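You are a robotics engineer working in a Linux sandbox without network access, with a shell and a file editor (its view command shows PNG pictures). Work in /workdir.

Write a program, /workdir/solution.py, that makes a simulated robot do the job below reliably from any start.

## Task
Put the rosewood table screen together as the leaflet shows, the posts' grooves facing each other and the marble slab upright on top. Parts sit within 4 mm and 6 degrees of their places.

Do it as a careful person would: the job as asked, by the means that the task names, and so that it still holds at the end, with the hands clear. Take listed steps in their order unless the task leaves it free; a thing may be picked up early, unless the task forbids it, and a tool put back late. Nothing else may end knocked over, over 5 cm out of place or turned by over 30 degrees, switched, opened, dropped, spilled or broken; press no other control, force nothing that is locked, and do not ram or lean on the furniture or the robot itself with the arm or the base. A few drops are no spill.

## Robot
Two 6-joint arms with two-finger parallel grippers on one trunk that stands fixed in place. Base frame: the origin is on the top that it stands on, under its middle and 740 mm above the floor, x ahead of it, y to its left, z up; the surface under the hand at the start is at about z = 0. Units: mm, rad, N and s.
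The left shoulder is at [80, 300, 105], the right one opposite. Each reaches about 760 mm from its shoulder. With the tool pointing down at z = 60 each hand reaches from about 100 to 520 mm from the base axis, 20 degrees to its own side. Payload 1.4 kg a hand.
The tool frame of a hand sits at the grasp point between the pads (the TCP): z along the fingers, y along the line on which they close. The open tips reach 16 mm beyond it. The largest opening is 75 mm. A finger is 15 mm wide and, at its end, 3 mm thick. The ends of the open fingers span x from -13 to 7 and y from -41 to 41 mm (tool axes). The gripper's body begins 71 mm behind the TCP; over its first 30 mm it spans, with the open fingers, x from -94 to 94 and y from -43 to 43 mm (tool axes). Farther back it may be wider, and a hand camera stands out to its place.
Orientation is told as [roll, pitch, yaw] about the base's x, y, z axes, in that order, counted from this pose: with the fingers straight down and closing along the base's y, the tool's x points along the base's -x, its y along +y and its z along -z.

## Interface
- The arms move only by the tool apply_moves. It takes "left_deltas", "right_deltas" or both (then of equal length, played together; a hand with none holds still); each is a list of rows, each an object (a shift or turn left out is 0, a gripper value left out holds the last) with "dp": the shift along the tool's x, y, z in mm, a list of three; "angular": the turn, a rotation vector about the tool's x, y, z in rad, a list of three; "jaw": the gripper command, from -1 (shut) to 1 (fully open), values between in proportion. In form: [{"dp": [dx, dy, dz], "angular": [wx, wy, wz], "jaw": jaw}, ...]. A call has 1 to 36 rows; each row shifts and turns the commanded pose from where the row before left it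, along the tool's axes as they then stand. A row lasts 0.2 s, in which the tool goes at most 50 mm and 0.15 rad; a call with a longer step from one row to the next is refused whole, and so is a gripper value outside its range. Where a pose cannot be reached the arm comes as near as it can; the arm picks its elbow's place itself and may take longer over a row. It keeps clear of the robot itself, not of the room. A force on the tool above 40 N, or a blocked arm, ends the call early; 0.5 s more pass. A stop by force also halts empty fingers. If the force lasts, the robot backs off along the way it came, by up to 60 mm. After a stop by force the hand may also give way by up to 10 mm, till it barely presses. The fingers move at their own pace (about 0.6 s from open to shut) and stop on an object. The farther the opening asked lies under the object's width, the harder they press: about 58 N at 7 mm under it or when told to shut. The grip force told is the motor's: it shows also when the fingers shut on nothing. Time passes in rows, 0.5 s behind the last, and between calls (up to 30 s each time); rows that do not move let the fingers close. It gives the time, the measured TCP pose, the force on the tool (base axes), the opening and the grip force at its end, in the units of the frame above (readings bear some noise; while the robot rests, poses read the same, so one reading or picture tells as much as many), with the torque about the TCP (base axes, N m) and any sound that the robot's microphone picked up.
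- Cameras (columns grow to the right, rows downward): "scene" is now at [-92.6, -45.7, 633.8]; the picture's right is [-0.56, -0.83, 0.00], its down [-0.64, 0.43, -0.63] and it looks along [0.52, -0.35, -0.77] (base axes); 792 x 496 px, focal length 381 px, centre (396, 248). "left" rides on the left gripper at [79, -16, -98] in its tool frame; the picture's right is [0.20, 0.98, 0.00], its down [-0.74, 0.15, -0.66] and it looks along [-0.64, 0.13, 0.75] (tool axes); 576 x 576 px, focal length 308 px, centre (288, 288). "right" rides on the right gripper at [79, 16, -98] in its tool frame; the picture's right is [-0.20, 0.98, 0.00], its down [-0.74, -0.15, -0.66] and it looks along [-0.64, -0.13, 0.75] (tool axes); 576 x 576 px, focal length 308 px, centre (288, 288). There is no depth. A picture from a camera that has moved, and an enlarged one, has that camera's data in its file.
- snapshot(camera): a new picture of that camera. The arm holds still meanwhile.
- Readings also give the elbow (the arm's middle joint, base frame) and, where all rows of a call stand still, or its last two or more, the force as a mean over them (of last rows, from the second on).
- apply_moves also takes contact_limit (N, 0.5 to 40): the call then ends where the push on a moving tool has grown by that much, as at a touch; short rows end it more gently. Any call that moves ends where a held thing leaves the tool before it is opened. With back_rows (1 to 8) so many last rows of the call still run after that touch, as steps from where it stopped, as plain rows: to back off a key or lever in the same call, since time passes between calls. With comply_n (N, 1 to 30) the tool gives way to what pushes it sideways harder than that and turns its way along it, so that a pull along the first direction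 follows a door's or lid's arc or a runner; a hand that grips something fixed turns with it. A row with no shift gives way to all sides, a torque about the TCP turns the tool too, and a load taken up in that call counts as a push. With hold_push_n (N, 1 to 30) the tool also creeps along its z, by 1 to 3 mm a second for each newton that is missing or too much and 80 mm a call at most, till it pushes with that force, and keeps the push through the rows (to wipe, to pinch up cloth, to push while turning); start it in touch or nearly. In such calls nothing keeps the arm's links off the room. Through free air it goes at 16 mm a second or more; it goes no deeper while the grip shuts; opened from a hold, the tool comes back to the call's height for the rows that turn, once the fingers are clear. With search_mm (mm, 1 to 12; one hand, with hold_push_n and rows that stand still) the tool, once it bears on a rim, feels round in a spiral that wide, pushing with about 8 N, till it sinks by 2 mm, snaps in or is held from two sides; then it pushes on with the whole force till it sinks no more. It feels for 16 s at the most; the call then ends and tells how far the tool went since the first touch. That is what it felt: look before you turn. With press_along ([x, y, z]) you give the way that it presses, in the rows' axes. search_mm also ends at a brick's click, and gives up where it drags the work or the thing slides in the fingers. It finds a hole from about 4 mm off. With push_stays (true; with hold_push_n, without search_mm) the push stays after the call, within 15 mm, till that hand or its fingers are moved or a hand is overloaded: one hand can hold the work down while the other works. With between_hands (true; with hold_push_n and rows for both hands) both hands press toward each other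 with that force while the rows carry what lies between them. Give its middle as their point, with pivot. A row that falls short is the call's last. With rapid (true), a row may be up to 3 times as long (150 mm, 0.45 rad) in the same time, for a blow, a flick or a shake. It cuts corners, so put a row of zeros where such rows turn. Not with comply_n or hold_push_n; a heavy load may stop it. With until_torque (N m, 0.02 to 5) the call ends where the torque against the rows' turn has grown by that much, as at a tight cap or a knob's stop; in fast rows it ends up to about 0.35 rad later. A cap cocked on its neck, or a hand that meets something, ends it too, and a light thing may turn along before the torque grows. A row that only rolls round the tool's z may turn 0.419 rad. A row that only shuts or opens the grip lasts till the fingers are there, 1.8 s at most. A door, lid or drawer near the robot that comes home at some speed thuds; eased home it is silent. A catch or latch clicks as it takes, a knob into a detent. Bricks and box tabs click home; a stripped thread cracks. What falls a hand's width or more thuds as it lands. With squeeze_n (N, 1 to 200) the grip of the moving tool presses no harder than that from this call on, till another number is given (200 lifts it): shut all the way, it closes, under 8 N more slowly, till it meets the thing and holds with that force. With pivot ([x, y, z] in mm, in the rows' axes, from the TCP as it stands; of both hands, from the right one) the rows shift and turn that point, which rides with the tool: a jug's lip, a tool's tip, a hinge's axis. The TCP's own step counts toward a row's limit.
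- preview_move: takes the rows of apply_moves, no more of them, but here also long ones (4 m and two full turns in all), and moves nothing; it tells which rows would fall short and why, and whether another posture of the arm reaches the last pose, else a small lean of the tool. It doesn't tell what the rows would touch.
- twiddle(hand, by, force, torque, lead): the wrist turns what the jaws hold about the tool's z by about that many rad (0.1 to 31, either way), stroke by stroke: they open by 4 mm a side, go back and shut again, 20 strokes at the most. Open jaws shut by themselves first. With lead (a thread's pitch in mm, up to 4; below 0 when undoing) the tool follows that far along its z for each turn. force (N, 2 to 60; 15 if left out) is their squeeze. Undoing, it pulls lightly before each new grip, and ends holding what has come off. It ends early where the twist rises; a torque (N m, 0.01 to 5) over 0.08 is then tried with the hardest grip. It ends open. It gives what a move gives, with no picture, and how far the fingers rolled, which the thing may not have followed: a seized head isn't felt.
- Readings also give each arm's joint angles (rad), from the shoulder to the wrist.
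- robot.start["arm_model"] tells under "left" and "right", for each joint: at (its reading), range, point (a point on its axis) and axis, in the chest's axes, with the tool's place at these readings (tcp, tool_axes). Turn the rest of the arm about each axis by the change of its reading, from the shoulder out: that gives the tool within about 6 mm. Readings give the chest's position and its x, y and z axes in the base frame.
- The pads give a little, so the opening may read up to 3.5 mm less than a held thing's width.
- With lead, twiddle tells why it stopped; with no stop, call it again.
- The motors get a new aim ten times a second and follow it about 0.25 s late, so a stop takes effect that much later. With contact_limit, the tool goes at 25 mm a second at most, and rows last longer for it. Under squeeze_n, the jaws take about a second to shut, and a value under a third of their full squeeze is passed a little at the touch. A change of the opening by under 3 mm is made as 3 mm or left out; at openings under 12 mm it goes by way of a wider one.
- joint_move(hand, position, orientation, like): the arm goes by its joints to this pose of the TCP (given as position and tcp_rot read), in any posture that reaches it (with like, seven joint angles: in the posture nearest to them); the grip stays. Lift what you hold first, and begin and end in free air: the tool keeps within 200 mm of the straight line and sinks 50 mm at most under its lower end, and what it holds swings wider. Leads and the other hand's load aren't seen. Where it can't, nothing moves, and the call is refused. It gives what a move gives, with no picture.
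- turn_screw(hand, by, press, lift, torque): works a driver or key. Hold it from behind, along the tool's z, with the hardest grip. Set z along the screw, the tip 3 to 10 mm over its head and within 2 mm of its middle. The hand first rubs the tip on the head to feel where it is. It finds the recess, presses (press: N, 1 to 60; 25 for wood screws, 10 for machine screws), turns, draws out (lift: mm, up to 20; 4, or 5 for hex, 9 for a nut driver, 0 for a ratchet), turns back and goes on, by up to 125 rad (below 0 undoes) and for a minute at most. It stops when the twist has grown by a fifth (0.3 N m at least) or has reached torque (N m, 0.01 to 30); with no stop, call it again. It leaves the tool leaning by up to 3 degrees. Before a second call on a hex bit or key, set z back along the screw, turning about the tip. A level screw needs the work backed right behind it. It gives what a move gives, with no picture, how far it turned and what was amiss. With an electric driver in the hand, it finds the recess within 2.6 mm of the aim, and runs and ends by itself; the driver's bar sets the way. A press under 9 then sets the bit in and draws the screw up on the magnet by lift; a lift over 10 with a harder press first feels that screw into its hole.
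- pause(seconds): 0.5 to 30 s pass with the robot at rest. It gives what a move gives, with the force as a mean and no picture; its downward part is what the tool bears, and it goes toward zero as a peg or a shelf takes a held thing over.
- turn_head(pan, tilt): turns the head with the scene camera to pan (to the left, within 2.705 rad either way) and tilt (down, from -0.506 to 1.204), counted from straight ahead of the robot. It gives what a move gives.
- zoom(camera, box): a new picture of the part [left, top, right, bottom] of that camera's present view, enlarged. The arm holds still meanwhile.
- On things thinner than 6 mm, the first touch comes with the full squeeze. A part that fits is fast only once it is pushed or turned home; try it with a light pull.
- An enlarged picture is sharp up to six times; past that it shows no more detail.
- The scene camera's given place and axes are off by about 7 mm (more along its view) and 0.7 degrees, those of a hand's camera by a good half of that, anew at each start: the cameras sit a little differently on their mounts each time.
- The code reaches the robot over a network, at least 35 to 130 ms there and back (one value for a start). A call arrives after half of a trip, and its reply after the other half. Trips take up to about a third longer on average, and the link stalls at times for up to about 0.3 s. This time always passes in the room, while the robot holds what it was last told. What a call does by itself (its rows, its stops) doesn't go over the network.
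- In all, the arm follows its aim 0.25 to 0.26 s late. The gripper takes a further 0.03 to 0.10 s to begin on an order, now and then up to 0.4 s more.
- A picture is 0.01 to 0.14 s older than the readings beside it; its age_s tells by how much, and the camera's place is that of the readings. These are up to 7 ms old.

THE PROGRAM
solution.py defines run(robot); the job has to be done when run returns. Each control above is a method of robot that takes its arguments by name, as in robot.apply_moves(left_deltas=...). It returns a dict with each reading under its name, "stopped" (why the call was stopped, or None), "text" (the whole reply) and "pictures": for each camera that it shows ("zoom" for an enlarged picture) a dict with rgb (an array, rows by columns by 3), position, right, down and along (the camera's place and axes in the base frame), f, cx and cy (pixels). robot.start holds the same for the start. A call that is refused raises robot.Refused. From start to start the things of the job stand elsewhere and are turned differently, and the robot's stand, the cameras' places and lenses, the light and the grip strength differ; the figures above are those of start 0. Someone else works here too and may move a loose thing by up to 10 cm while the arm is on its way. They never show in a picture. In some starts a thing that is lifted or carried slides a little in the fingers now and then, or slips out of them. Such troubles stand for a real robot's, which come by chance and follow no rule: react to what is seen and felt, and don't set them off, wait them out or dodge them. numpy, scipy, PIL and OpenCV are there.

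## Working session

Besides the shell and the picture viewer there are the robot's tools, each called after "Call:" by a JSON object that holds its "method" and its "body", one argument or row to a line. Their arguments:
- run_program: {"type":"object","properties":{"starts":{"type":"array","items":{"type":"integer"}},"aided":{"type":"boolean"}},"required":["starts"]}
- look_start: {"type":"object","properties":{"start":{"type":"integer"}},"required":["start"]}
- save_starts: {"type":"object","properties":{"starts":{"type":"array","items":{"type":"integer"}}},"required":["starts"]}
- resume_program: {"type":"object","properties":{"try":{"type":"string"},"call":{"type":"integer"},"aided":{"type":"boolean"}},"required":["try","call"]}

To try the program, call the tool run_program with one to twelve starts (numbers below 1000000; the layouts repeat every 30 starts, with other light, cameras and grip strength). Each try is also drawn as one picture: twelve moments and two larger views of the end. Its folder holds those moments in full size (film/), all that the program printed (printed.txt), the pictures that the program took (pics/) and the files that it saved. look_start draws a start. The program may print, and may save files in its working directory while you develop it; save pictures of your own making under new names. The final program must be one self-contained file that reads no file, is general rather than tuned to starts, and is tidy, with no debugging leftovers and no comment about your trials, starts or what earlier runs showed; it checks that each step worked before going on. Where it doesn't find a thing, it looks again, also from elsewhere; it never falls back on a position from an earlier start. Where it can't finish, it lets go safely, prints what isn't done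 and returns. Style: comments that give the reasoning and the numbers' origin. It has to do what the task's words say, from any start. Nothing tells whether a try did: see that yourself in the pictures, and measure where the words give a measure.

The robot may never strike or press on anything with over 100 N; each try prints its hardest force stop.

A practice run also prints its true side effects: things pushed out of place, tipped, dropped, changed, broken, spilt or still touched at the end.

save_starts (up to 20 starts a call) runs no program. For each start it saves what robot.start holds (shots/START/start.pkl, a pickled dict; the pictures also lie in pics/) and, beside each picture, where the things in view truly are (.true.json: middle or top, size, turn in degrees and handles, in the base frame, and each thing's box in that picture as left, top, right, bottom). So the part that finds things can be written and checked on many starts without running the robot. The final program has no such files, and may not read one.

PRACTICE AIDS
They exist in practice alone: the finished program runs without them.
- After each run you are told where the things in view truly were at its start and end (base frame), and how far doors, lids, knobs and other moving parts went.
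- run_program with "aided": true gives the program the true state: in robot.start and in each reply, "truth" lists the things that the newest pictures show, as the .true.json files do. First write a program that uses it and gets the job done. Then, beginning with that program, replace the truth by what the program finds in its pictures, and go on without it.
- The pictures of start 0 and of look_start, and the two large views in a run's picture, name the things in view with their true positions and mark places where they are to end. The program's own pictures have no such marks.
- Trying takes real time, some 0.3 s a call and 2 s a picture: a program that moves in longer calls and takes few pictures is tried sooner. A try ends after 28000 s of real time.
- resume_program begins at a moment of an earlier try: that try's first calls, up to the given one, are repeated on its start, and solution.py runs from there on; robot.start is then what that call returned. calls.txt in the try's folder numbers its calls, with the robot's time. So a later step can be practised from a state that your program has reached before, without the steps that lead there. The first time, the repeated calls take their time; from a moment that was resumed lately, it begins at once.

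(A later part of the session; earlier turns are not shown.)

```bash
cd /workdir/src; cat h_arm.py i_eyes.py
```

```text
# ---------------------------------------------------------------------------------------------
# Moving an arm
# ---------------------------------------------------------------------------------------------

MOST_ROWS = 36
CREEP = 3.0            # mm a row; at this even pace the joints' friction stays the same
RUN_UP = 12.0          # mm of such motion after which the friction has settled
# N mm per rad, from pressing on the table.  The wrist is little more than a hinge.
STIFFNESS = np.array([80e3, 80e3, 80e3, 8e3, 8e3, 8e3])
# rad by which friction holds each joint short of its aim, and more for each N m that it bears;
# from moving the joints to and fro.
FRICTION = np.array([4, 3, 4, 5, 5, 5]) / 1000
FRICTION_PER_TORQUE = np.array([0, 1.2, 0.3, 0, 0, 0]) / 1000


class Arm:
    """Goals are true poses of the tool.  The aim sent to the motors differs from the goal by the
    believed error of the readings, and by a lead that makes up for friction and sag."""

    def __init__(self, robot, belief, side):
        self.robot, self.belief, self.side, self.nominal = robot, belief, side, NOMINAL[side]
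        self.mirror = np.array([-1, 1, 1, 1, -1, -1]) if side == 'left' else np.ones(6)
        self.squeezing = False
        self.restart(robot.start)
        # At the start the fingertips are within some millimetres of where they are read.
        belief.observe(None, side, self.aim, np.diag([1, 1, 1, 0, 0, 0]) / 4.0 ** 2)

    def reading(self, reply):
        rotation = Rotation.from_euler('xyz', reply[f'{self.side}_tcp_rot']).as_matrix()
        return make_pose(rotation, reply[f'{self.side}_position']) @ FINGERS_DOWN

    def restart(self, reply):
        """At the start and after a stop the robot aims at where the arm is."""
        self.aim = self.reading(reply)
        self.note(reply)
        self.goal, self.heading, self.lead = self.joints(), np.zeros(6), np.zeros(6)

    def note(self, reply):
        """Take in a reply.  Joint and tool readings bear separate noise, so both are used."""
        told = np.array(reply[f'{self.side}_joint angles'])
        told = self.mirror * np.r_[told[[0, 1, 3, 4]], np.pi / 2 - told[5], -told[6]]
        solved = self.nominal.joints(self.reading(reply))
        self.note_joints(told if np.isnan(solved).any() else (told + solved) / 2,
                         reply[f'{self.side}_gripper_width'])

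    def note_joints(self, joints, opening):
        self.belief.read_arm(self.side, joints, self.nominal.joints(self.aim), opening)

    def pose(self):
        return self.belief.pose(self.side)

    def joints(self):
        return self.belief.joints[self.side]

    def opening(self):
        return self.belief.opening[self.side]

    def check(self, reply):
        if reply['stopped']:
            self.restart(reply)
            raise Trouble(f"the {self.side} arm was {reply['stopped']}")
        self.note(reply)

    def play(self, rows):
        self.check(self.robot.apply_moves(**{f'{self.side}_deltas': rows}))

    def anchor(self):
        """Rows only add to the robot's own aim, which is not told; a joint move sets it outright."""
        q = self.goal * self.mirror
        with contextlib.suppress(self.robot.Refused):
            self.check(self.robot.joint_move(
                hand=self.side, position=self.aim[:3, 3].tolist(),
                orientation=Rotation.from_matrix((self.aim @ FINGERS_DOWN)[:3, :3]).as_euler('xyz').tolist(),
                like=[q[0], q[1], 0.0, q[2], q[3], np.pi / 2 - q[4], -q[5]]))

    def set_opening(self, opening):
        self.squeezing = opening == 0
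        self.play([{'jaw': 2 * opening / WIDEST - 1}])

    def bracing(self, q, newtons, point):
        """The lead with which this point of the tool pushes straight up, without moving."""
        links = self.nominal.links(q)
        point = links[-1][:3] @ [*point, 1]
        return newtons / STIFFNESS * [np.cross(link[:3, axis], point - link[:3, 3])[2]
                                      for link, axis in zip(links, JOINT_AXES)]

    def follow(self, way, push=0.0, point=(0, 0, 0)):
        """Lead the joints through these readings, one to a row, and push a point of the tool down."""
        aims = [self.aim]
        for q in way:
            # Friction changes sides as soon as a joint turns back.
            self.heading, self.goal = np.clip(self.heading + (q - self.goal) / 0.002, -1, 1), q
            friction = FRICTION + FRICTION_PER_TORQUE * np.abs(self.belief.torques(self.side, q))
            q = (q + self.lead + friction * self.heading
                 + self.bracing(q, *self.belief.load[self.side]) - self.bracing(q, push, point))
            aim = self.nominal.tool(np.clip(q, JOINT_LOW + 0.005, JOINT_HIGH - 0.005))
            aims.extend(straight(aims[-1], aim, 45.0, 0.145))
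        motions = [untwist(inverse(a) @ b).tolist() for a, b in zip(aims, aims[1:])]
        for first in range(0, len(motions), MOST_ROWS):
            self.aim = aims[:first + MOST_ROWS + 1][-1]
            self.play([{'dp': motion[:3], 'angular': motion[3:]} for motion in motions[first:first + MOST_ROWS]])

    def joints_for(self, goal):
        """What the joints will read when the tool is truly at the goal."""
        q = self.joints()
        for _ in range(2):
            q = self.belief.linkage(self.side, q).joints(goal)
            if slack(q) < -0.02:
                raise Trouble(f'a pose is out of reach of the {self.side} arm')
        return q

    def line(self, goals, step=CREEP, push=0.0, point=(0, 0, 0)):
        """Go straight to one goal or through several, at this many mm a row, pushing a point down."""
        corners = [self.goal, *map(self.joints_for, np.reshape(goals, (-1, 4, 4)))]
        way = []
        for a, b in zip(corners, corners[1:]):
            poses = straight(self.nominal.tool(a), self.nominal.tool(b), step, step / 100)
            way += [*self.nominal.joints(poses[:-1]), b]
        self.follow([q for q in way if np.isfinite(q).all()], push, point)

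    def swing(self, corners):
        """Go through these joint readings, all joints evenly; only for free air."""
        self.lead = np.zeros(6)
        for corner in corners:
            self.follow(self.nominal.between(self.goal, corner, 30))
        self.anchor()

    def travel(self, space, q, skin, margins):
        """Go round the obstacles to these joint angles, keeping the widest margin that allows it."""
        for margin in margins:
            corners = space.route(self.joints(), q, skin, margin)
            if corners:
                self.swing(corners)
                return True
        return False

    def miss(self, goal, point=(0, 0, 0)):
        """From where this point of the tool is, to where it should be."""
        return (goal - self.pose())[:3] @ [*point, 1]

    def learn(self, goal, share=1.0):
        """Add a share of what the joints fall short of the goal to the lead."""
        self.lead = np.clip(self.lead + share * (self.joints_for(goal) - self.joints()), -0.06, 0.06)

    def settle(self, goal, back, tolerance, point=(0, 0, 0)):
        """Come to the goal from the direction `back`, until the point is true across that direction.

        Friction is known only roughly.  Arriving just as the arm will go on makes what is left of
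        it repeat, so that the lead can take it out.  Every move also scatters by up to 1 mm, so
        later rounds count for less.
        """
        for share in (1.0, 0.7, 0.5, 0.5):
            self.line([shift(*RUN_UP * unit(back)) @ goal, goal])
            miss = self.miss(goal, point)
            close = np.linalg.norm(np.cross(miss, unit(back))) < tolerance and np.linalg.norm(miss) < 2 * tolerance
            self.learn(goal, 0.5 if close else share)
            if close:
                return


# ---------------------------------------------------------------------------------------------
# Looking
# ---------------------------------------------------------------------------------------------

# Share of a model's edges that a fit finds: 0.4 to 0.85 if it is true, by the light; at most 0.33
# after a wide search in a wrong place, and under 0.2 on the bare table.
FOUND, STILL_THERE = 0.45, 0.27
LIKELY = {'leaflet': 0.15, 'post': 0.62, 'rail': 0.62}    # colour scores worth a closer look; else 0.5
HEAD_TILT = 0.887      # shows the table from the robot's foot to the leaflet
THINGS = ('holder', 'leaflet1', 'leaflet2', 'stand', 'post1', 'post2', 'rail', *SLOTS)


def node_of(camera):
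    return f'{camera} camera'


def verdict(fit):
    """Whether a thing is there by this fit: True, False, or None if too little of it shows."""
    if fit is None or fit.shown < 0.12 and fit.support < 0.6:
        return None
    return True if fit.support > STILL_THERE else False if fit.shown > 0.3 else None


class Eyes:
    def __init__(self, robot, belief, arms):
        self.robot, self.belief, self.arms = robot, belief, arms
        self.lenses = {camera: View(node_of(camera), picture) for camera, picture in robot.start['pictures'].items()}
        self.mounts = {}
        self.contents = {'holder': SLOTS}    # what stands in the things that are yet to be found
        # The mounts are off by some 7 mm and 0.7 degrees, the hands' by half of that; most along the view.
        belief.put('head', None, camera_pose(robot.start['pictures']['scene']), spread(0.3, 0.03))
        belief.put(node_of('scene'), 'head', np.eye(4), spread([4, 4, 8], 0.5))

    def mount(self, side):
        """Learn where a resting hand's camera is said to sit."""
        picture = self.robot.snapshot(camera=side)['pictures'][side]
        self.mounts[side] = inverse(NOMINAL[side].tool(self.belief.joints[side])) @ camera_pose(picture)
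        self.belief.put(node_of(side), side, self.mounts[side], spread([2.5, 2.5, 5], 0.3))

    def view(self, camera, window=None):
        if window is None:
            picture = self.robot.snapshot(camera=camera)['pictures'][camera]
        else:
            picture = self.robot.zoom(camera=camera, box=window)['pictures']['zoom']
        if camera in SIDES:
            joints = NOMINAL[camera].joints(camera_pose(picture) @ inverse(self.mounts[camera]))
            if np.isfinite(joints).all():
                self.arms[camera].note_joints(joints, self.belief.opening[camera])
        return View(node_of(camera), picture, window and self.lenses[camera].grey)

    def turn_head(self, pan, tilt=HEAD_TILT):
        self.robot.turn_head(pan=float(pan), tilt=float(tilt))
        picture = self.robot.snapshot(camera='scene')['pictures']['scene']
        self.belief.put('head', None, camera_pose(picture), spread(0.3, 0.03))
        return View(node_of('scene'), picture)

    def close_up(self, camera, points, margin):
        """An enlarged view of these points of the base frame, with some mm round them."""
        lens = self.lenses[camera]
        seen = apply(inverse(self.belief.pose(lens.camera)), points)
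        if camera == 'scene' and not lens.covers(seen, 25).all():
            x, y, z = points.mean(0) - self.belief.pose('head')[:3, 3]
            self.turn_head(np.arctan2(y, x), min(np.arctan2(-z, np.hypot(x, y)), 1.2))
            seen = apply(inverse(self.belief.pose(lens.camera)), points)
        pixels, border = lens.project(seen), margin * lens.focal / np.maximum(seen[:, 2:], 50)
        low, high = np.clip([(pixels - border).min(0), (pixels + border).max(0)], 0, lens.size)
        share = max(((high - low) / lens.size).max(), 1 / 5)
        if share > 0.9:
            return self.view(camera)
        low = np.clip((low + high - share * lens.size) / 2, 0, (1 - share) * lens.size)
        return self.view(camera, np.r_[low, low + share * lens.size].round().tolist())

    def corners(self, names):
        return np.vstack([apply(self.belief.pose(name), shape_of(name).corners) for name in names])

    def freedom(self, name):
        """Covariance of how a thing may have moved, when it has."""
        parent, pose = self.belief.parent[name], self.belief.local[name]
        if parent in SIDES:
            between_pads = adjoint(inverse(pose))
            return between_pads @ spread([7, 0.5, 7], np.array([2.5, 8, 2.5])) @ between_pads.T
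        if parent is None:
            return on_table(name, pose, 10, 6)
        return spread([0.6, 0.8, 4], np.array([6 if parent == 'holder' else 1.5, 1.5, 1.5]))    # the slots are wide

    def around(self, eye):
        """The bodies other than the camera's own housing."""
        return [(owner, body, pose) for owner, body, pose in self.belief.bodies()
                if not body.holds(apply(inverse(pose), eye[None, :3, 3]), 3.0)[0]]

    def model(self, view, name):
        """The thing with all that stands in it, and whatever may hide them in this view."""
        belief, family = self.belief, self.belief.family(name)
        members = [(shape_of(member), np.eye(4) if member == name else belief.local[member]) for member in family]
        eye = belief.pose(view.camera)
        others = [(body, inverse(eye) @ pose, 8.0 if owner in SIDES and node_of(owner) != view.camera else 1.0)
                  for owner, body, pose in self.around(eye) if owner not in family]
        return members, others

    def fit(self, view, name, slack_cov=0.0):
        members, others = self.model(view, name)
        expected = self.belief.relative(view.camera, name)[0]
        return fit_model(view, members, expected, self.belief.doubt(view.camera, name) + slack_cov, others)

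    def recognise(self, view, name):
        """Correct the belief by this view of a thing.  True, False, or None if too little shows."""
        freedom = self.freedom(name)
        self.belief.loosen(name, 0.04 ** 2 * freedom)
        fit, moved = self.fit(view, name), self.fit(view, name, freedom)
        if fit and moved and moved.shown > 0.12 and moved.support > max(fit.support + 0.06, FOUND):
            self.belief.loosen(name, freedom)
            fit = moved
        if verdict(fit):
            self.belief.observe(view.camera, name, fit.pose, fit.information)
        return verdict(fit)

    def view_of(self, camera, names):
        doubt = max(np.sqrt(self.belief.doubt(node_of(camera), name).diagonal()[:3].max()) for name in names)
        points = self.corners([member for name in names for member in self.belief.family(name)])
        return self.close_up(camera, points, 14 + 2.5 * doubt)

    def look(self, camera, names):
        """Look at the things in one picture; tells for each whether it was there."""
        view = self.view_of(camera, names)
        return {name: self.recognise(view, name) for name in names}

    def has_risen(self, name):
        """Whether a thing that should lie on the table has been pulled up."""
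        view = self.close_up('scene', self.corners([name]), 40)
        down, up = self.fit(view, name), self.fit(view, name, spread([1.5, 1.5, 15], np.array([3, 3, 1])))
        return bool(down and up and up.support > down.support + 0.06
                    and (self.belief.pose(view.camera) @ up.pose)[2, 3] > 7)

    def forget(self, name):
        self.contents[name] = {member: self.belief.local[member] for member in self.belief.family(name)[1:]}
        self.belief.drop(name)

    def on_table(self):
        return [name for name in self.belief.things() if self.belief.parent[name] is None and kind_of(name) != 'leaflet']

    def review(self):
        """Look again at all that is known, and forget what has gone."""
        for name in self.on_table():
            view = self.view_of('scene', [name])
            if self.recognise(view, name) is False:
                self.forget(name)
                continue
            # Parts that stand in it are partly hidden: good enough to count them, not to measure them.
            for member in self.belief.family(name)[1:]:
                if verdict(self.fit(view, member)) is False and self.recognise(view, member) is False:
                    self.forget(member)

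    def missing(self, kind=None):
        """The things to be looked for; what stands in a missing thing will be found with it."""
        elsewhere = [member for name, members in self.contents.items() if name not in self.belief.parent
                     for member in members]
        return [name for name in THINGS if kind in (None, kind_of(name))
                and name not in self.belief.parent and name not in elsewhere]

    def lacking(self):
        """A leaflet is only an obstacle, and one that the head cannot see is out of the way."""
        return [name for name in self.missing() if kind_of(name) != 'leaflet']

    def suppose(self, name, parent, pose):
        self.belief.put(name, parent, pose, spread(0.1, 0.1))
        self.belief.loosen(name, self.freedom(name))
        for member, place in self.contents.get(name, {}).items():
            self.belief.put(member, name, place, spread([0.7, 0.7, 0.3], 0.8))

    def credit(self, view, name, fit):
        """The support of a fit, raised or lowered by how well the colours agree with it."""
        members, others = self.model(view, name)
        others = [(shape, fit.pose @ place) for shape, place in members[1:]] + [other[:2] for other in others]
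        return fit.support + 0.4 * (colour_match(view, shape_of(name), fit.pose, others) - 0.7)

    def identify(self, camera, guesses):
        """Enlarge the place of these guesses (kind, parent, pose) and take the one that fits best."""
        points = [apply(self.belief.pose(parent) @ pose, SHAPES[kind].corners) for kind, parent, pose in guesses]
        view, trials = self.close_up(camera, np.vstack(points), 30), []
        for kind, parent, pose in guesses:
            for name in self.missing(kind)[:1]:
                self.suppose(name, parent, pose)
                fit = self.fit(view, name)
                if fit and fit.shown > 0.35 and self.credit(view, name, fit) > FOUND:
                    trials.append((fit, name, parent, pose))
                self.belief.drop(name)
        if trials:
            # Each edge that is found speaks for a model, and each that is missing against it.
            fit, name, *place = max(trials, key=lambda trial: (trial[0].support - STILL_THERE) * trial[0].size)
            self.suppose(name, *place)
            self.belief.observe(view.camera, name, fit.pose, fit.information)

    def try_usual_places(self, camera):
        """A lost part may well be in its slot or in its seat."""
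        for parent, places in (('holder', SLOTS), ('stand', SEATS)):
            for seat, pose in places.items():
                kind = kind_of(seat)
                taken = any(gap(pose, self.belief.local[name])[0] < 10 for name in self.belief.family(parent)[1:])
                if parent in self.belief.parent and self.missing(kind) and not taken:
                    poses = pose @ turn(Z, np.arange(4 if kind == 'post' else 1) * 90 * DEG)
                    self.identify(camera, [(kind, parent, turned) for turned in poses])

    def survey(self):
        """Search the whole table with the head's camera."""
        if not self.lacking():
            return
        shots = [(self.turn_head(pan), self.belief.pose('head')) for pan in (0.35, -0.7)]
        for kind in dict.fromkeys(map(kind_of, THINGS)):
            for view, head in shots:
                self.comb('scene', view, head @ self.belief.local[view.camera], kind)
        self.try_usual_places('scene')

    def glance(self, side):
        """Take in all that a hand's camera sees."""
        view = self.view(side)
        for name in self.on_table():
            self.recognise(view, name)
        for kind in dict.fromkeys(map(kind_of, self.lacking())):
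            self.comb(side, view, self.belief.pose(view.camera), kind)

    def in_sight(self, side, q, points):
        """For each posture, which points the hand's camera would see well."""
        cameras = self.belief.linkage(side).tool(q) @ self.mounts[side]
        rays = points - cameras[:, None, :3, 3]
        seen, distance = rays @ cameras[:, :3, :3], np.linalg.norm(rays, axis=2)
        # The fingers cover the lower half of the picture.
        return (self.lenses[side].covers(seen, 110) & (seen[..., 1] < 0)
                & (distance < 420) & (rays[..., 2] < -0.55 * distance))

    def hidden(self, points):
        """Which of the points the head's camera cannot see."""
        eye = self.belief.pose(node_of('scene'))[:3, 3]
        hidden = np.zeros(len(points), bool)
        for _, body, pose in self.belief.bodies():
            hidden |= body.hides(apply(inverse(pose), eye[None])[0], apply(inverse(pose), points), 5.0)
            hidden &= ~body.holds(apply(inverse(pose), points), 5.0)
        return hidden

    def comb(self, camera, view, eye, kind):
        """Try the likeliest places for a missing kind of thing in one view."""
        if not self.missing(kind):
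            return
        covered = silhouettes(view, eye, [piece[1:] for piece in self.around(eye)], 1)
        found = [place for rest in RESTS.get(kind, ()) for place in search(view, eye, covered, kind, rest)]
        tried = []
        for score, pose in sorted(found, key=lambda place: -place[0]):
            if not self.missing(kind) or len(tried) > 2 or score < LIKELY.get(kind, 0.5):
                break
            centre = (pose @ [*SHAPES[kind].centre, 1])[None, :3]
            taken = any(shape_of(name).holds(apply(inverse(at), centre), 12.0)[0]
                        for name, at in self.belief.scene().items())
            if not taken and all(np.linalg.norm(centre - other) > 15 for other in tried):
                tried.append(centre)
                self.identify(camera, [(other, None, guess) for other, guess in look_alikes(kind, pose)])


def look_alikes(kind, pose):
    """Kinds and poses that show much the same patch of colour."""
    centre = shift(*(pose @ [*SHAPES[kind].centre, 1])[:2])
    about = centre @ HALF_TURN @ inverse(centre)
    if kind in ('holder', 'stand'):
        return [(kind, pose), (kind, about @ pose)]
    if kind not in ('post', 'rail'):
        return [(kind, pose)]
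    length = pose[:3, Z if kind == 'post' else X]
    lying = centre @ turn(Z, np.arctan2(length[1], length[0]))
    return [('rail', lying @ rest) for rest in RESTS['rail']] + [
        ('post', lying @ end @ rest) for rest in RESTS['post'] for end in BOTH_WAYS]
```

```bash
cd /workdir/src; cat d_belief.py e_vision.py
```

```text
# ---------------------------------------------------------------------------------------------
# What is believed: where things are, and how the robot's readings err
# ---------------------------------------------------------------------------------------------

# A joint's true angle is its reading plus these terms.  Each row gives the spread, in degrees,
# for the six joints; the sizes come from fitting the terms to many views of a thing at rest.
JOINT_TERMS = DEG * np.array([
    [0.6, 0.6, 0.8, 2.2, 1.8, 1.8],           # a fixed offset
    [0.0, 0.05, 0.08, 0.3, 0.3, 0.3],         # bending, per N m of the weight's torque
    [0.0, 0.15, 0.0, 0.15, 0.15, 0.1],        # play, taken up on the side of that torque
    [0.07, 0.05, 0.05, 0.07, 0.07, 0.15],     # play, taken up by the last motion
    [0.1, 0.1, 0.15, 0.25, 0.2, 0.15],        # per rad away from the working posture
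    [0.1, 0.07, 0.09, 0.15, 0.12, 0.15]])     # the rest, which holds only near one posture
USUAL_BENDING = DEG * np.array([0, 0.04, 0.14, 0.45, 0, 0])
WORKING_POSTURE = np.array([0, 0.3, 1.6, 0.8, 0, 0])
REST_RANGE = 0.6       # rad of joint motion over which that rest is forgotten
# Rough weights in N: (link, weight, place in the link's frame).
LINK_WEIGHTS = ((1, 13.7, (0, 0, 132)), (2, 9.8, (122, 0, 30)), (3, 4.4, (0, 0, -74)),
                (4, 3.9, (0, 0, -30)), (6, 5.9, (-39, 0, -81)))
NO_LOAD = (0.0, (0, 0, 0))    # weight of a held thing, and its place in the tool frame


def spread(shifts, degrees):
    """Covariance of a twist from standard deviations along and about the axes."""
    return np.diag(np.r_[np.ones(3) * shifts, np.ones(3) * degrees * DEG] ** 2)


def on_table(name, pose, millimetres, degrees):
    """Covariance, in its own frame, of a thing that can only shift and turn on the table."""
    into = adjoint(make_pose(pose[:3, :3].T, shape_of(name).centre))
    return into @ spread([millimetres, millimetres, 0.1], np.array([0.05, 0.05, degrees])) @ into.T


class Belief:
    """An error-state Kalman filter over a tree of frames.

    Cameras and things are nodes with a pose relative to a parent: the base (None), a hand, the
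    head, the holder or the stand.  A hand's pose follows from its arm's base, the joint readings
    and the error terms above.  One fit of a thing in a picture corrects everything on the way between the two.
    """

    def __init__(self):
        self.cov = np.zeros((0, 0))
        self.slots, self.parent, self.local = {}, {}, {}
        self.terms, self.joints, self.lag, self.opening, self.load = {}, {}, {}, {}, {}
        for side in SIDES:
            self.reset(side, np.diag(JOINT_TERMS.ravel() ** 2))
            self.terms[side] = np.zeros(JOINT_TERMS.shape)
            self.terms[side][1] = USUAL_BENDING
            self.lag[side], self.load[side] = np.zeros(6), NO_LOAD
            # An arm's base was found up to 17 mm and 1 degree from where the readings have it.
            self.put(f'{side} base', None, NOMINAL[side].base, spread([12, 12, 5], np.array([0.4, 0.8, 0.2])))

    def reset(self, name, cov):
        """Forget how the name's error was tied to the others, and give it this covariance."""
        if name not in self.slots:
            self.slots[name] = slice(len(self.cov), len(self.cov) + len(cov))
            self.cov = np.pad(self.cov, (0, len(cov)))
        slot = self.slots[name]
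        self.cov[slot], self.cov[:, slot] = 0, 0
        self.cov[slot, slot] = cov

    def put(self, name, parent, pose, cov):
        self.parent[name], self.local[name] = parent, pose
        self.reset(name, cov)

    def drop(self, name):
        for member in self.family(name):
            del self.parent[member], self.local[member]

    def loosen(self, name, cov):
        self.cov[self.slots[name], self.slots[name]] += cov

    def things(self):
        return [name for name in self.parent if kind_of(name) in SHAPES]

    def family(self, name):
        return [name] + [other for other in self.things() if self.parent[other] == name]

    def scene(self):
        """Poses in the base frame of all things that are not in a hand."""
        return {name: self.pose(name) for name in self.things() if self.parent[name] not in SIDES}

    def read_arm(self, side, joints, aimed, opening):
        """Take in new readings of an arm, and the joint angles that it was aimed at."""
        moved = np.linalg.norm(joints - self.joints.get(side, joints))
        keep = np.exp(-moved / REST_RANGE)
        rest = slice(self.slots[side].stop - 6, self.slots[side].stop)
        self.terms[side][-1] *= keep
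        self.cov[rest] *= keep
        self.cov[:, rest] *= keep
        self.cov[rest, rest] += (1 - keep ** 2) * np.diag(JOINT_TERMS[-1] ** 2)
        self.joints[side], self.opening[side] = joints, opening
        self.lag[side] = np.tanh(np.nan_to_num(aimed - joints) / 0.004)

    def torques(self, side, q):
        """N m with which the weights turn each joint at these readings."""
        links, torque = NOMINAL[side].links(q), np.zeros(6)
        for link, weight, place in (*LINK_WEIGHTS, (6, *self.load[side])):
            point = links[link][:3] @ [*place, 1]
            for joint in range(min(link + 1, 6)):
                arm, axis = point - links[joint][:3, 3], links[joint][:3, JOINT_AXES[joint]]
                torque[joint] += weight * (arm[0] * axis[1] - arm[1] * axis[0]) / 1000
        return torque

    def factors(self, side, q):
        """What each error term is multiplied by at these joint readings."""
        torque = self.torques(side, q)
        return np.array([np.ones(6), torque, np.tanh(torque / 0.04), self.lag[side],
                         q - WORKING_POSTURE, np.ones(6)])

    def linkage(self, side, near=WORKING_POSTURE):
        """The arm's true kinematics near a posture."""
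        return Linkage(side, self.local[f'{side} base'], (self.terms[side] * self.factors(side, near)).sum(0))

    def frame(self, name):
        """Pose in the base frame, and its twist there for each error of the state."""
        if name is None:
            return np.eye(4), np.zeros((6, len(self.cov)))
        if name in SIDES:
            q, rates = self.joints[name], self.frame(f'{name} base')[1]
            factors, links = self.factors(name, q), self.linkage(name, q).links(q)
            axes = np.array([adjoint(link)[:, 3 + axis] for link, axis in zip(links, JOINT_AXES)]).T
            rates[:, self.slots[name]] = np.hstack([axes * row for row in factors])
            return links[-1], rates
        pose, rates = self.frame(self.parent[name])
        pose = pose @ self.local[name]
        rates[:, self.slots[name]] = adjoint(pose)
        return pose, rates

    def pose(self, name):
        if name is None:
            return np.eye(4)
        if name in SIDES:
            return self.linkage(name, self.joints[name]).tool(self.joints[name])
        return self.pose(self.parent[name]) @ self.local[name]

    def relative(self, observer, name):
        """The name's pose as seen from the observer, and its own-frame twist for each error."""
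        (near, near_rates), (far, far_rates) = self.frame(observer), self.frame(name)
        return inverse(near) @ far, adjoint(inverse(far)) @ (far_rates - near_rates)

    def doubt(self, observer, name):
        """Covariance of that relative pose."""
        rates = self.relative(observer, name)[1]
        return rates @ self.cov @ rates.T

    def observe(self, observer, name, measured, information):
        """Iterated Kalman update with a measured relative pose and its information matrix."""
        applied = np.zeros(len(self.cov))
        for _ in range(3):
            pose, rates = self.relative(observer, name)
            linked = self.cov @ rates.T
            gain = linked @ np.linalg.solve(np.eye(6) + information @ rates @ linked, information)
            step = gain @ (untwist(inverse(pose) @ measured) + rates @ applied) - applied
            applied += step
            for node in self.parent:
                self.local[node] = self.local[node] @ twist(step[self.slots[node]])
            for side in SIDES:
                self.terms[side] += step[self.slots[side]].reshape(JOINT_TERMS.shape)
        self.cov -= gain @ linked.T
        self.cov = (self.cov + self.cov.T) / 2

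    def bodies(self):
        """Name, body and pose of everything that can stand in a camera's way."""
        found = [(name, shape_of(name), self.pose(name)) for name in self.things()]
        for side in SIDES:
            q = self.joints[side]
            found += [(side, *piece) for piece in self.linkage(side, q).bodies(q, self.opening[side])]
        return found + [('trunk', *piece) for piece in self.fixed_bodies()]

    def fixed_bodies(self):
        return [(TRUNK, np.eye(4))] + [(TURRET, self.local[f'{side} base']) for side in SIDES]


# ---------------------------------------------------------------------------------------------
# Seeing: fitting edge models to pictures, and searching pictures by colour
# ---------------------------------------------------------------------------------------------

Edges = namedtuple('Edges', 'points ways weights siblings')
Fit = namedtuple('Fit', 'pose information support shown size')
MODEL_ERROR = 0.2      # mm by which one edge of a model may be off, all along it
PIXEL_ERROR = 0.4      # scatter of a single sample of an edge


def camera_pose(picture):
    axes = np.array([picture['right'], picture['down'], picture['along']], float).T
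    return make_pose(Rotation.from_matrix(axes).as_matrix(), picture['position'])


class View:
    """One picture, taken by the camera that is this node of the belief.

    A whole picture is mostly grey table and wall; an enlarged one is told what grey looks like.
    """

    def __init__(self, camera, picture, grey=None):
        self.camera, self.rgb = camera, picture['rgb'].astype(np.float32)
        self.grey = np.maximum(np.median(self.rgb[::4, ::4], (0, 1)), 1) if grey is None else grey
        self.focal = picture['f']
        self.middle = np.array([picture['cx'], picture['cy']]) - 0.5    # pixel centres are whole
        self.size = np.array(self.rgb.shape[1::-1])
        red, green, blue = np.moveaxis(self.rgb, 2, 0)
        # Rosewood in glare is as bright as the table, so colour differences count as edges too.
        channels = np.dstack([(red + green + blue) / 3, 1.2 * (red - green), 0.8 * (green - blue)])
        self.channels = cv2.GaussianBlur(channels, (0, 0), 0.8)

    def project(self, points):
        """Pixels of points given in the camera's frame."""
        return self.middle + self.focal * points[..., :2] / np.maximum(points[..., 2:], 1.0)

    def covers(self, points, border=4):
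        pixels = self.project(points)
        return ((pixels > border) & (pixels < self.size - 1 - border)).all(-1) & (points[..., 2] > 20)

    def normals(self, pose, edges):
        """Pixels of the edge samples, the edges' unit normals there, and pixels per mm."""
        points = apply(pose, edges.points)
        pixels = self.project(points)
        along = unit(self.project(apply(pose, edges.points + 0.2 * edges.ways)) - pixels)
        return pixels, along[:, ::-1] * [-1, 1], self.focal / np.maximum(points[:, 2], 1.0)

    def motion(self, pose, points):
        """Sideways motion of the points, in mm as the camera sees it, for each twist of the pose."""
        seen = apply(pose, points)
        across = (np.eye(3)[:2] - (seen[:, :2] / seen[:, 2:])[..., None] * np.eye(3)[2]) @ pose[:3, :3]
        return np.concatenate([across, np.cross(points[:, None], across)], 2)

    def nearest_edges(self, pixels, normals, reach):
        """The clearest edge within about `reach` pixels along each normal: pixel, clarity 0..1."""
        offsets = np.arange(-np.ceil(2.5 * reach + 1), np.ceil(2.5 * reach + 1) + 0.1, 0.5)
        profile = 0
        for beside in (-2.0, 0.0, 2.0):
            line = (pixels + beside * normals[:, ::-1] * [-1, 1])[:, None]
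            line = (line + offsets[:, None] * normals[:, None]).astype(np.float32)
            profile = profile + cv2.remap(self.channels, line, None, cv2.INTER_LINEAR,
                                          borderMode=cv2.BORDER_REPLICATE) / 3
        slope = np.linalg.norm(profile[:, 4:] - profile[:, :-4], axis=2) / 2
        before, at, after, offsets = slope[:, :-2], slope[:, 1:-1], slope[:, 2:], offsets[3:-3]
        peaks = np.where((at > after) & (at >= before), at, 0)
        best = np.arange(len(at)), (np.sqrt(peaks) * np.exp(-0.5 * (offsets / reach) ** 2)).argmax(1)
        bend = np.minimum(before[best] - 2 * at[best] + after[best], -1e-6)
        offset = offsets[best[1]] + np.clip(0.25 * (before[best] - after[best]) / bend, -0.25, 0.25)
        # A slope of 2.5 grey levels a pixel stands well out of the cameras' grain.
        return pixels + offset[:, None] * normals, peaks[best] ** 2 / (peaks[best] ** 2 + 2.5 ** 2)

    def edge_maps(self, factor, border):
        """Soft maps of the edges in eight directions, shrunk by a factor and given a border."""
        small = cv2.resize(self.channels, None, fx=factor, fy=factor, interpolation=cv2.INTER_AREA)
        small = cv2.GaussianBlur(small, (0, 0), 0.9)
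        across, down = cv2.Sobel(small, -1, 1, 0) / 8, cv2.Sobel(small, -1, 0, 1) / 8
        slopes = [np.linalg.norm(across * np.cos(a) + down * np.sin(a), axis=2)
                  for a in np.arange(8, dtype=np.float32) * np.float32(np.pi / 8)]
        return [np.pad(np.tanh(np.maximum(slopes[k] - 0.5 * slopes[k - 4], 0) / 3), border)
                for k in range(8)]

    def colour(self, name):
        """How much each pixel looks like a material, from its ratios to the picture's grey."""
        logs = np.log((cv2.GaussianBlur(self.rgb, (0, 0), 0.8) / self.grey + 0.08) / 1.08)
        red, yellow = logs[..., 0] - logs[..., 1], logs[..., :2].mean(2) - logs[..., 2]

        def ramp(value, low, high):
            return np.clip((value - low) / (high - low), 0, 1)

        # The grey table stays within 0.05 of 0; rosewood has red >= 0.1 even in glare and less
        # yellow than red; the pale woods have about twice as much yellow as red.
        if name == 'rosewood':
            return ramp(red, 0.03, 0.11) * ramp(1.3 * red - yellow, -0.08, 0.0)
        if name == 'boxwood':
            return ramp(yellow, 0.12, 0.25) * ramp(yellow - 1.4 * red, 0.0, 0.08)
        return ramp(logs.mean(2) + 2 * np.clip(yellow, 0, 0.15), 0.0, 1.1) * ramp(-yellow, -0.3, -0.2)    # paper


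def visible_edges(view, members, pose, others):
    """The edge samples that should show, and the share of the model's own that this is.

    `members` are shapes with their poses in one rigid frame, whose pose before the camera is
    `pose`; `others` are bodies with their poses before the camera, and a margin for each.
    """
    parts, total = [], 0
    for shape, place in members:
        shown, outline = shape.seen_from(inverse(pose @ place)[:3, 3])
        total += shown.sum()
        seen = apply(pose @ place, shape.points)
        shown &= view.covers(seen)
        seen -= 0.5 * unit(seen)
        mates = [(body, pose @ at, 0.0) for body, at in members if at is not place]
        for body, at, margin in mates + others:
            back = inverse(at)
            shown[shown] = ~body.hides(back[:3, 3], apply(back, seen[shown]), margin)
        parts.append((apply(place, shape.points[shown]), shape.ways[shown] @ place[:3, :3].T,
                      np.where(outline[shown], 1.0, 0.5), shape.siblings[shown]))
    edges = Edges(*map(np.concatenate, zip(*parts)))
    return edges, len(edges.points) / max(total, 1)


def likely_poses(view, edges, pose, cov, count=3):
    """Poses, among those that the covariance allows, whose edges lie on edges of the picture.

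    Mostly the model is just shifted in the picture, so every shift is tried; the changes of its
    look are covered by random draws.
    """
    edges = Edges(*(field[::len(edges.points) // 130 + 1] for field in edges))
    motion = view.motion(pose, edges.points)
    common = motion.mean(0)
    scale = np.median(view.normals(pose, edges)[2])
    shifts = common @ cov @ common.T + 0.5 * np.eye(2)
    warp = np.sqrt(np.einsum('nik,kl,nil->', motion - common, cov, motion - common) / len(motion))
    factor = min(1.0, 1.6 / scale, 22 / (scale * np.sqrt(np.trace(shifts))))
    reach = int(2.8 * np.sqrt(shifts.diagonal().max()) * scale * factor) + 1
    maps = view.edge_maps(factor, reach)
    steps = np.arange(-reach, reach + 1) / (scale * factor)
    steps = np.dstack(np.meshgrid(steps, steps))
    unlikely = 0.006 * np.einsum('yxi,ij,yxj->yx', steps, np.linalg.inv(shifts), steps)
    follow = cov @ common.T @ np.linalg.inv(shifts)    # the likeliest twist for a shift
    random = np.random.default_rng(0)
    draws = random.multivariate_normal(np.zeros(6), 1.5 * cov, int(np.clip(10 * warp ** 2, 1, 90)))
    draws[0] = 0
    found = []
    for draw in draws - draws @ (follow @ common).T:
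        pixels, normals, _ = view.normals(pose @ twist(draw), edges)
        bins = np.round(np.arctan2(normals[:, 1], normals[:, 0]) / (np.pi / 8)).astype(int) % 8
        score = np.zeros(unlikely.shape, np.float32)
        for (x, y), k, weight in zip(((pixels + 0.5) * factor).astype(int), bins, edges.weights):
            patch = maps[k][y:y + 2 * reach + 1, x:x + 2 * reach + 1]
            if x >= 0 and y >= 0 and patch.shape == score.shape:
                score += patch if weight == 1 else weight * patch
        score = score / edges.weights.sum() - unlikely
        for _ in range(2):
            y, x = np.unravel_index(score.argmax(), score.shape)
            found.append((score[y, x], motion @ draw + steps[y, x]))
            score[max(y - 2, 0):y + 3, max(x - 2, 0):x + 3] = -1
    chosen = []
    for _, moved in sorted(found, key=lambda item: -item[0]):
        if len(chosen) < count and all(np.linalg.norm(moved - other, axis=1).mean() > 1.5 for other in chosen):
            chosen.append(moved)
    rates = motion.reshape(-1, 6)
    solve = np.linalg.solve(np.eye(6) + cov @ rates.T @ rates / 10, cov @ rates.T / 10)
    return [pose @ twist(solve @ moved.ravel()) for moved in chosen]


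def refine(view, edges, pose, expected, cov, reaches):
    """Pull the model onto the nearest edges, which are sought within ever fewer mm."""
    prior = np.linalg.inv(cov)
    for reach in reaches:
        pixels, normals, scale = view.normals(pose, edges)
        reach = max(reach * np.median(scale), 0.9)
        targets, clarity = view.nearest_edges(pixels, normals, reach)
        # The samples of one edge share its model error, so together they count as two.
        variance = (PIXEL_ERROR / scale) ** 2 + MODEL_ERROR ** 2 * np.maximum(edges.siblings / 2, 1)
        for _ in range(3):
            miss = ((targets - view.project(apply(pose, edges.points))) * normals).sum(1)
            agree = edges.weights * clarity / (1 + (miss / reach) ** 2) ** 2
            rates = np.einsum('ni,nik->nk', normals, view.motion(pose, edges.points))
            weighted = rates.T * (agree / variance)
            information = weighted @ rates
            pull = weighted @ (miss / scale) + prior @ untwist(inverse(pose) @ expected)
            pose = pose @ twist(np.linalg.solve(information + prior, pull))
    return pose, information, agree.sum() / edges.weights.sum()


def fit_model(view, members, expected, cov, others):
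    """Fit the members, as one rigid body, near their expected pose; None if too little shows."""
    cov = cov + spread(0.05, 0.02)
    edges, _ = visible_edges(view, members, expected, others)
    if len(edges.points) < 20:
        return None
    motion = view.motion(expected, edges.points)
    doubt = np.sqrt(np.einsum('nik,kl,nil->', motion, cov, motion) / len(motion))
    starts = [expected] + (likely_poses(view, edges, expected, cov) if doubt > 0.8 else [])

    def merit(result):
        off = untwist(inverse(expected) @ result[0])
        return result[2] - 0.003 * off @ np.linalg.solve(cov, off)

    pose = max((refine(view, edges, start, expected, cov, (min(doubt, 1.6), 1.0, 0.6))
                for start in starts), key=merit)[0]
    edges, shown = visible_edges(view, members, pose, others)
    if len(edges.points) < 20:
        return None
    return Fit(*refine(view, edges, pose, expected, cov, (0.6, 0.45, 0.4)), shown, edges.weights.sum())


def probes(kind, rest):
    """Points that have the thing's colour, and pairs of points of which at least one has not."""
    random = np.random.default_rng(0)
    if kind == 'leaflet':
        # The blank margin of its face, and the air beside it.
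        face = turn(X, -np.arctan2(*LEAFLET_TOP))
        height = np.hypot(*LEAFLET_TOP)
        rim = [(x, 0, z, 0, 0, sign) for x in np.linspace(-190, 190, 9) for z, sign in ((0, -1), (height, 1))]
        rim += [(210 * sign, 0, z, sign, 0, 0) for z in np.linspace(20, height - 20, 9) for sign in (-1, 1)]
        rim = random.permutation(np.array(rim))
        outside = apply(face, rim[:, :3] + 10 * rim[:, 3:])
        return apply(face, rim[:, :3] - 8 * rim[:, 3:]), outside, outside
    shape = SHAPES[kind]
    corners = apply(rest, shape.corners)
    cloud = random.uniform(corners.min(0) - [12, 12, 0], corners.max(0) + [12, 12, 0], (6000, 3))
    own = apply(inverse(rest), cloud)
    inside = cloud[shape.holds(own, -2.5)][:36]
    skin = apply(rest, shape.skin)
    away = np.linalg.norm(cloud[:1500, None, :2] - skin[::3, :2], axis=2).min(1)
    ring = cloud[:1500][(away > 7) & (away < 11)] * [1, 1, 0]
    # As many at the ends as along the sides, or the table's wooden rim would pass for a post.
    bearings = np.arctan2(*(ring[:, :2] / np.abs(ring[:, :2]).max(0)).T)
    ring = ring[np.cos(bearings - np.arange(36)[:, None] * 137.5 * DEG).argmax(1)]
    # Seen at a slant the thing covers the table behind it, but not the air above that spot.
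    return inside, ring, ring + [0, 0, corners[:, 2].max()]


def silhouettes(view, eye, bodies, grow):
    """Mask of the pixels that these bodies (with poses in the base frame) cover."""
    mask = np.zeros(view.rgb.shape[:2], np.uint8)
    for body, pose in bodies:
        for solid in body.solids:
            seen = apply(inverse(eye) @ pose, solid)
            if (seen[:, 2] > 20).sum() >= 3:
                outline = cv2.convexHull(view.project(seen[seen[:, 2] > 20]).astype(np.int32))
                cv2.fillConvexPoly(mask, outline, 1)
                cv2.polylines(mask, [outline], True, 1, 2 * grow + 1)
    return mask > 0


def colour_match(view, shape, pose, others):
    """How well a thing's colour fills its outline and ends there: 1 at best, 0 by chance.

    The poses of the thing and of the other bodies are in the camera's frame.
    """
    looks, free = view.colour(shape.colour), ~silhouettes(view, np.eye(4), others, 2)
    own, wider = (silhouettes(view, np.eye(4), [(shape, pose)], int(grow * view.focal / pose[2, 3])) for grow in (0, 6))
    inside, beside = looks[own & free], looks[wider & ~own & free]
    return (inside.sum() + 1) / (inside.size + 1) - beside.sum() / (beside.size + 1)


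def lookup(view, eye, image, points, default):
    """The image's values at points of the base frame; the default outside the picture."""
    seen = apply(inverse(eye), points)
    x, y = np.moveaxis(np.clip(view.project(seen) + 0.5, 0, view.size - 1).astype(int), -1, 0)
    return np.where(view.covers(seen, 0), image[y, x], default)


def search(view, eye, covered, kind, rest):
    """Places on the table where the colours fit the thing lying as `rest`: (score, pose), best first.

    Pixels that are `covered` by something known count neither for nor against it.
    """
    unknown = 0.3
    looks = np.where(covered, unknown, view.colour(SHAPES[kind].colour))
    inside, low, high = probes(kind, rest)
    # Cell and angle are such that a probe moves by less than its distance from the outline.
    cell = {'leaflet': 10, 'holder': 6}.get(kind, 4)
    yaws = np.arange(0, 2 * np.pi, 1.4 * cell / SHAPES[kind].radius)
    spots = np.mgrid[-50:680:cell, -690:690:cell, 0:1].reshape(3, -1).T.astype(float)
    anchor = inside[np.linalg.norm(inside[:, :2], axis=1).argmin()] * [1, 1, 0]
    spots = spots[lookup(view, eye, looks, spots + [0, 0, inside[:, 2].min() + 4], 0) > 0.45]
    spots, turns = spots.repeat(len(yaws), 0), np.tile(np.arange(len(yaws)), len(spots))
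    turned = [apply(turn(Z, yaws), points - anchor) for points in (inside, low, high)]
    for count, keep in ((4, 30000), (12, 3000), (36, 300)):
        on, near, above = (lookup(view, eye, looks, spots[:, None] + points[turns, :count], unknown)
                           for points in turned)
        score = on.mean(1) - np.minimum(near, above).mean(1)
        best = np.argsort(-score)[:keep]
        spots, turns, score = spots[best], turns[best], score[best]
    found = []
    for spot, k, value in zip(spots, turns, score):
        pose = shift(*spot) @ turn(Z, yaws[k]) @ shift(*-anchor) @ rest
        centre = pose[:3] @ [*SHAPES[kind].centre, 1]
        if all(np.linalg.norm(centre - other) > 0.35 * SHAPES[kind].radius for _, _, other in found):
            found.append((value, pose, centre))
    return [(value, pose) for value, pose, _ in found]
```

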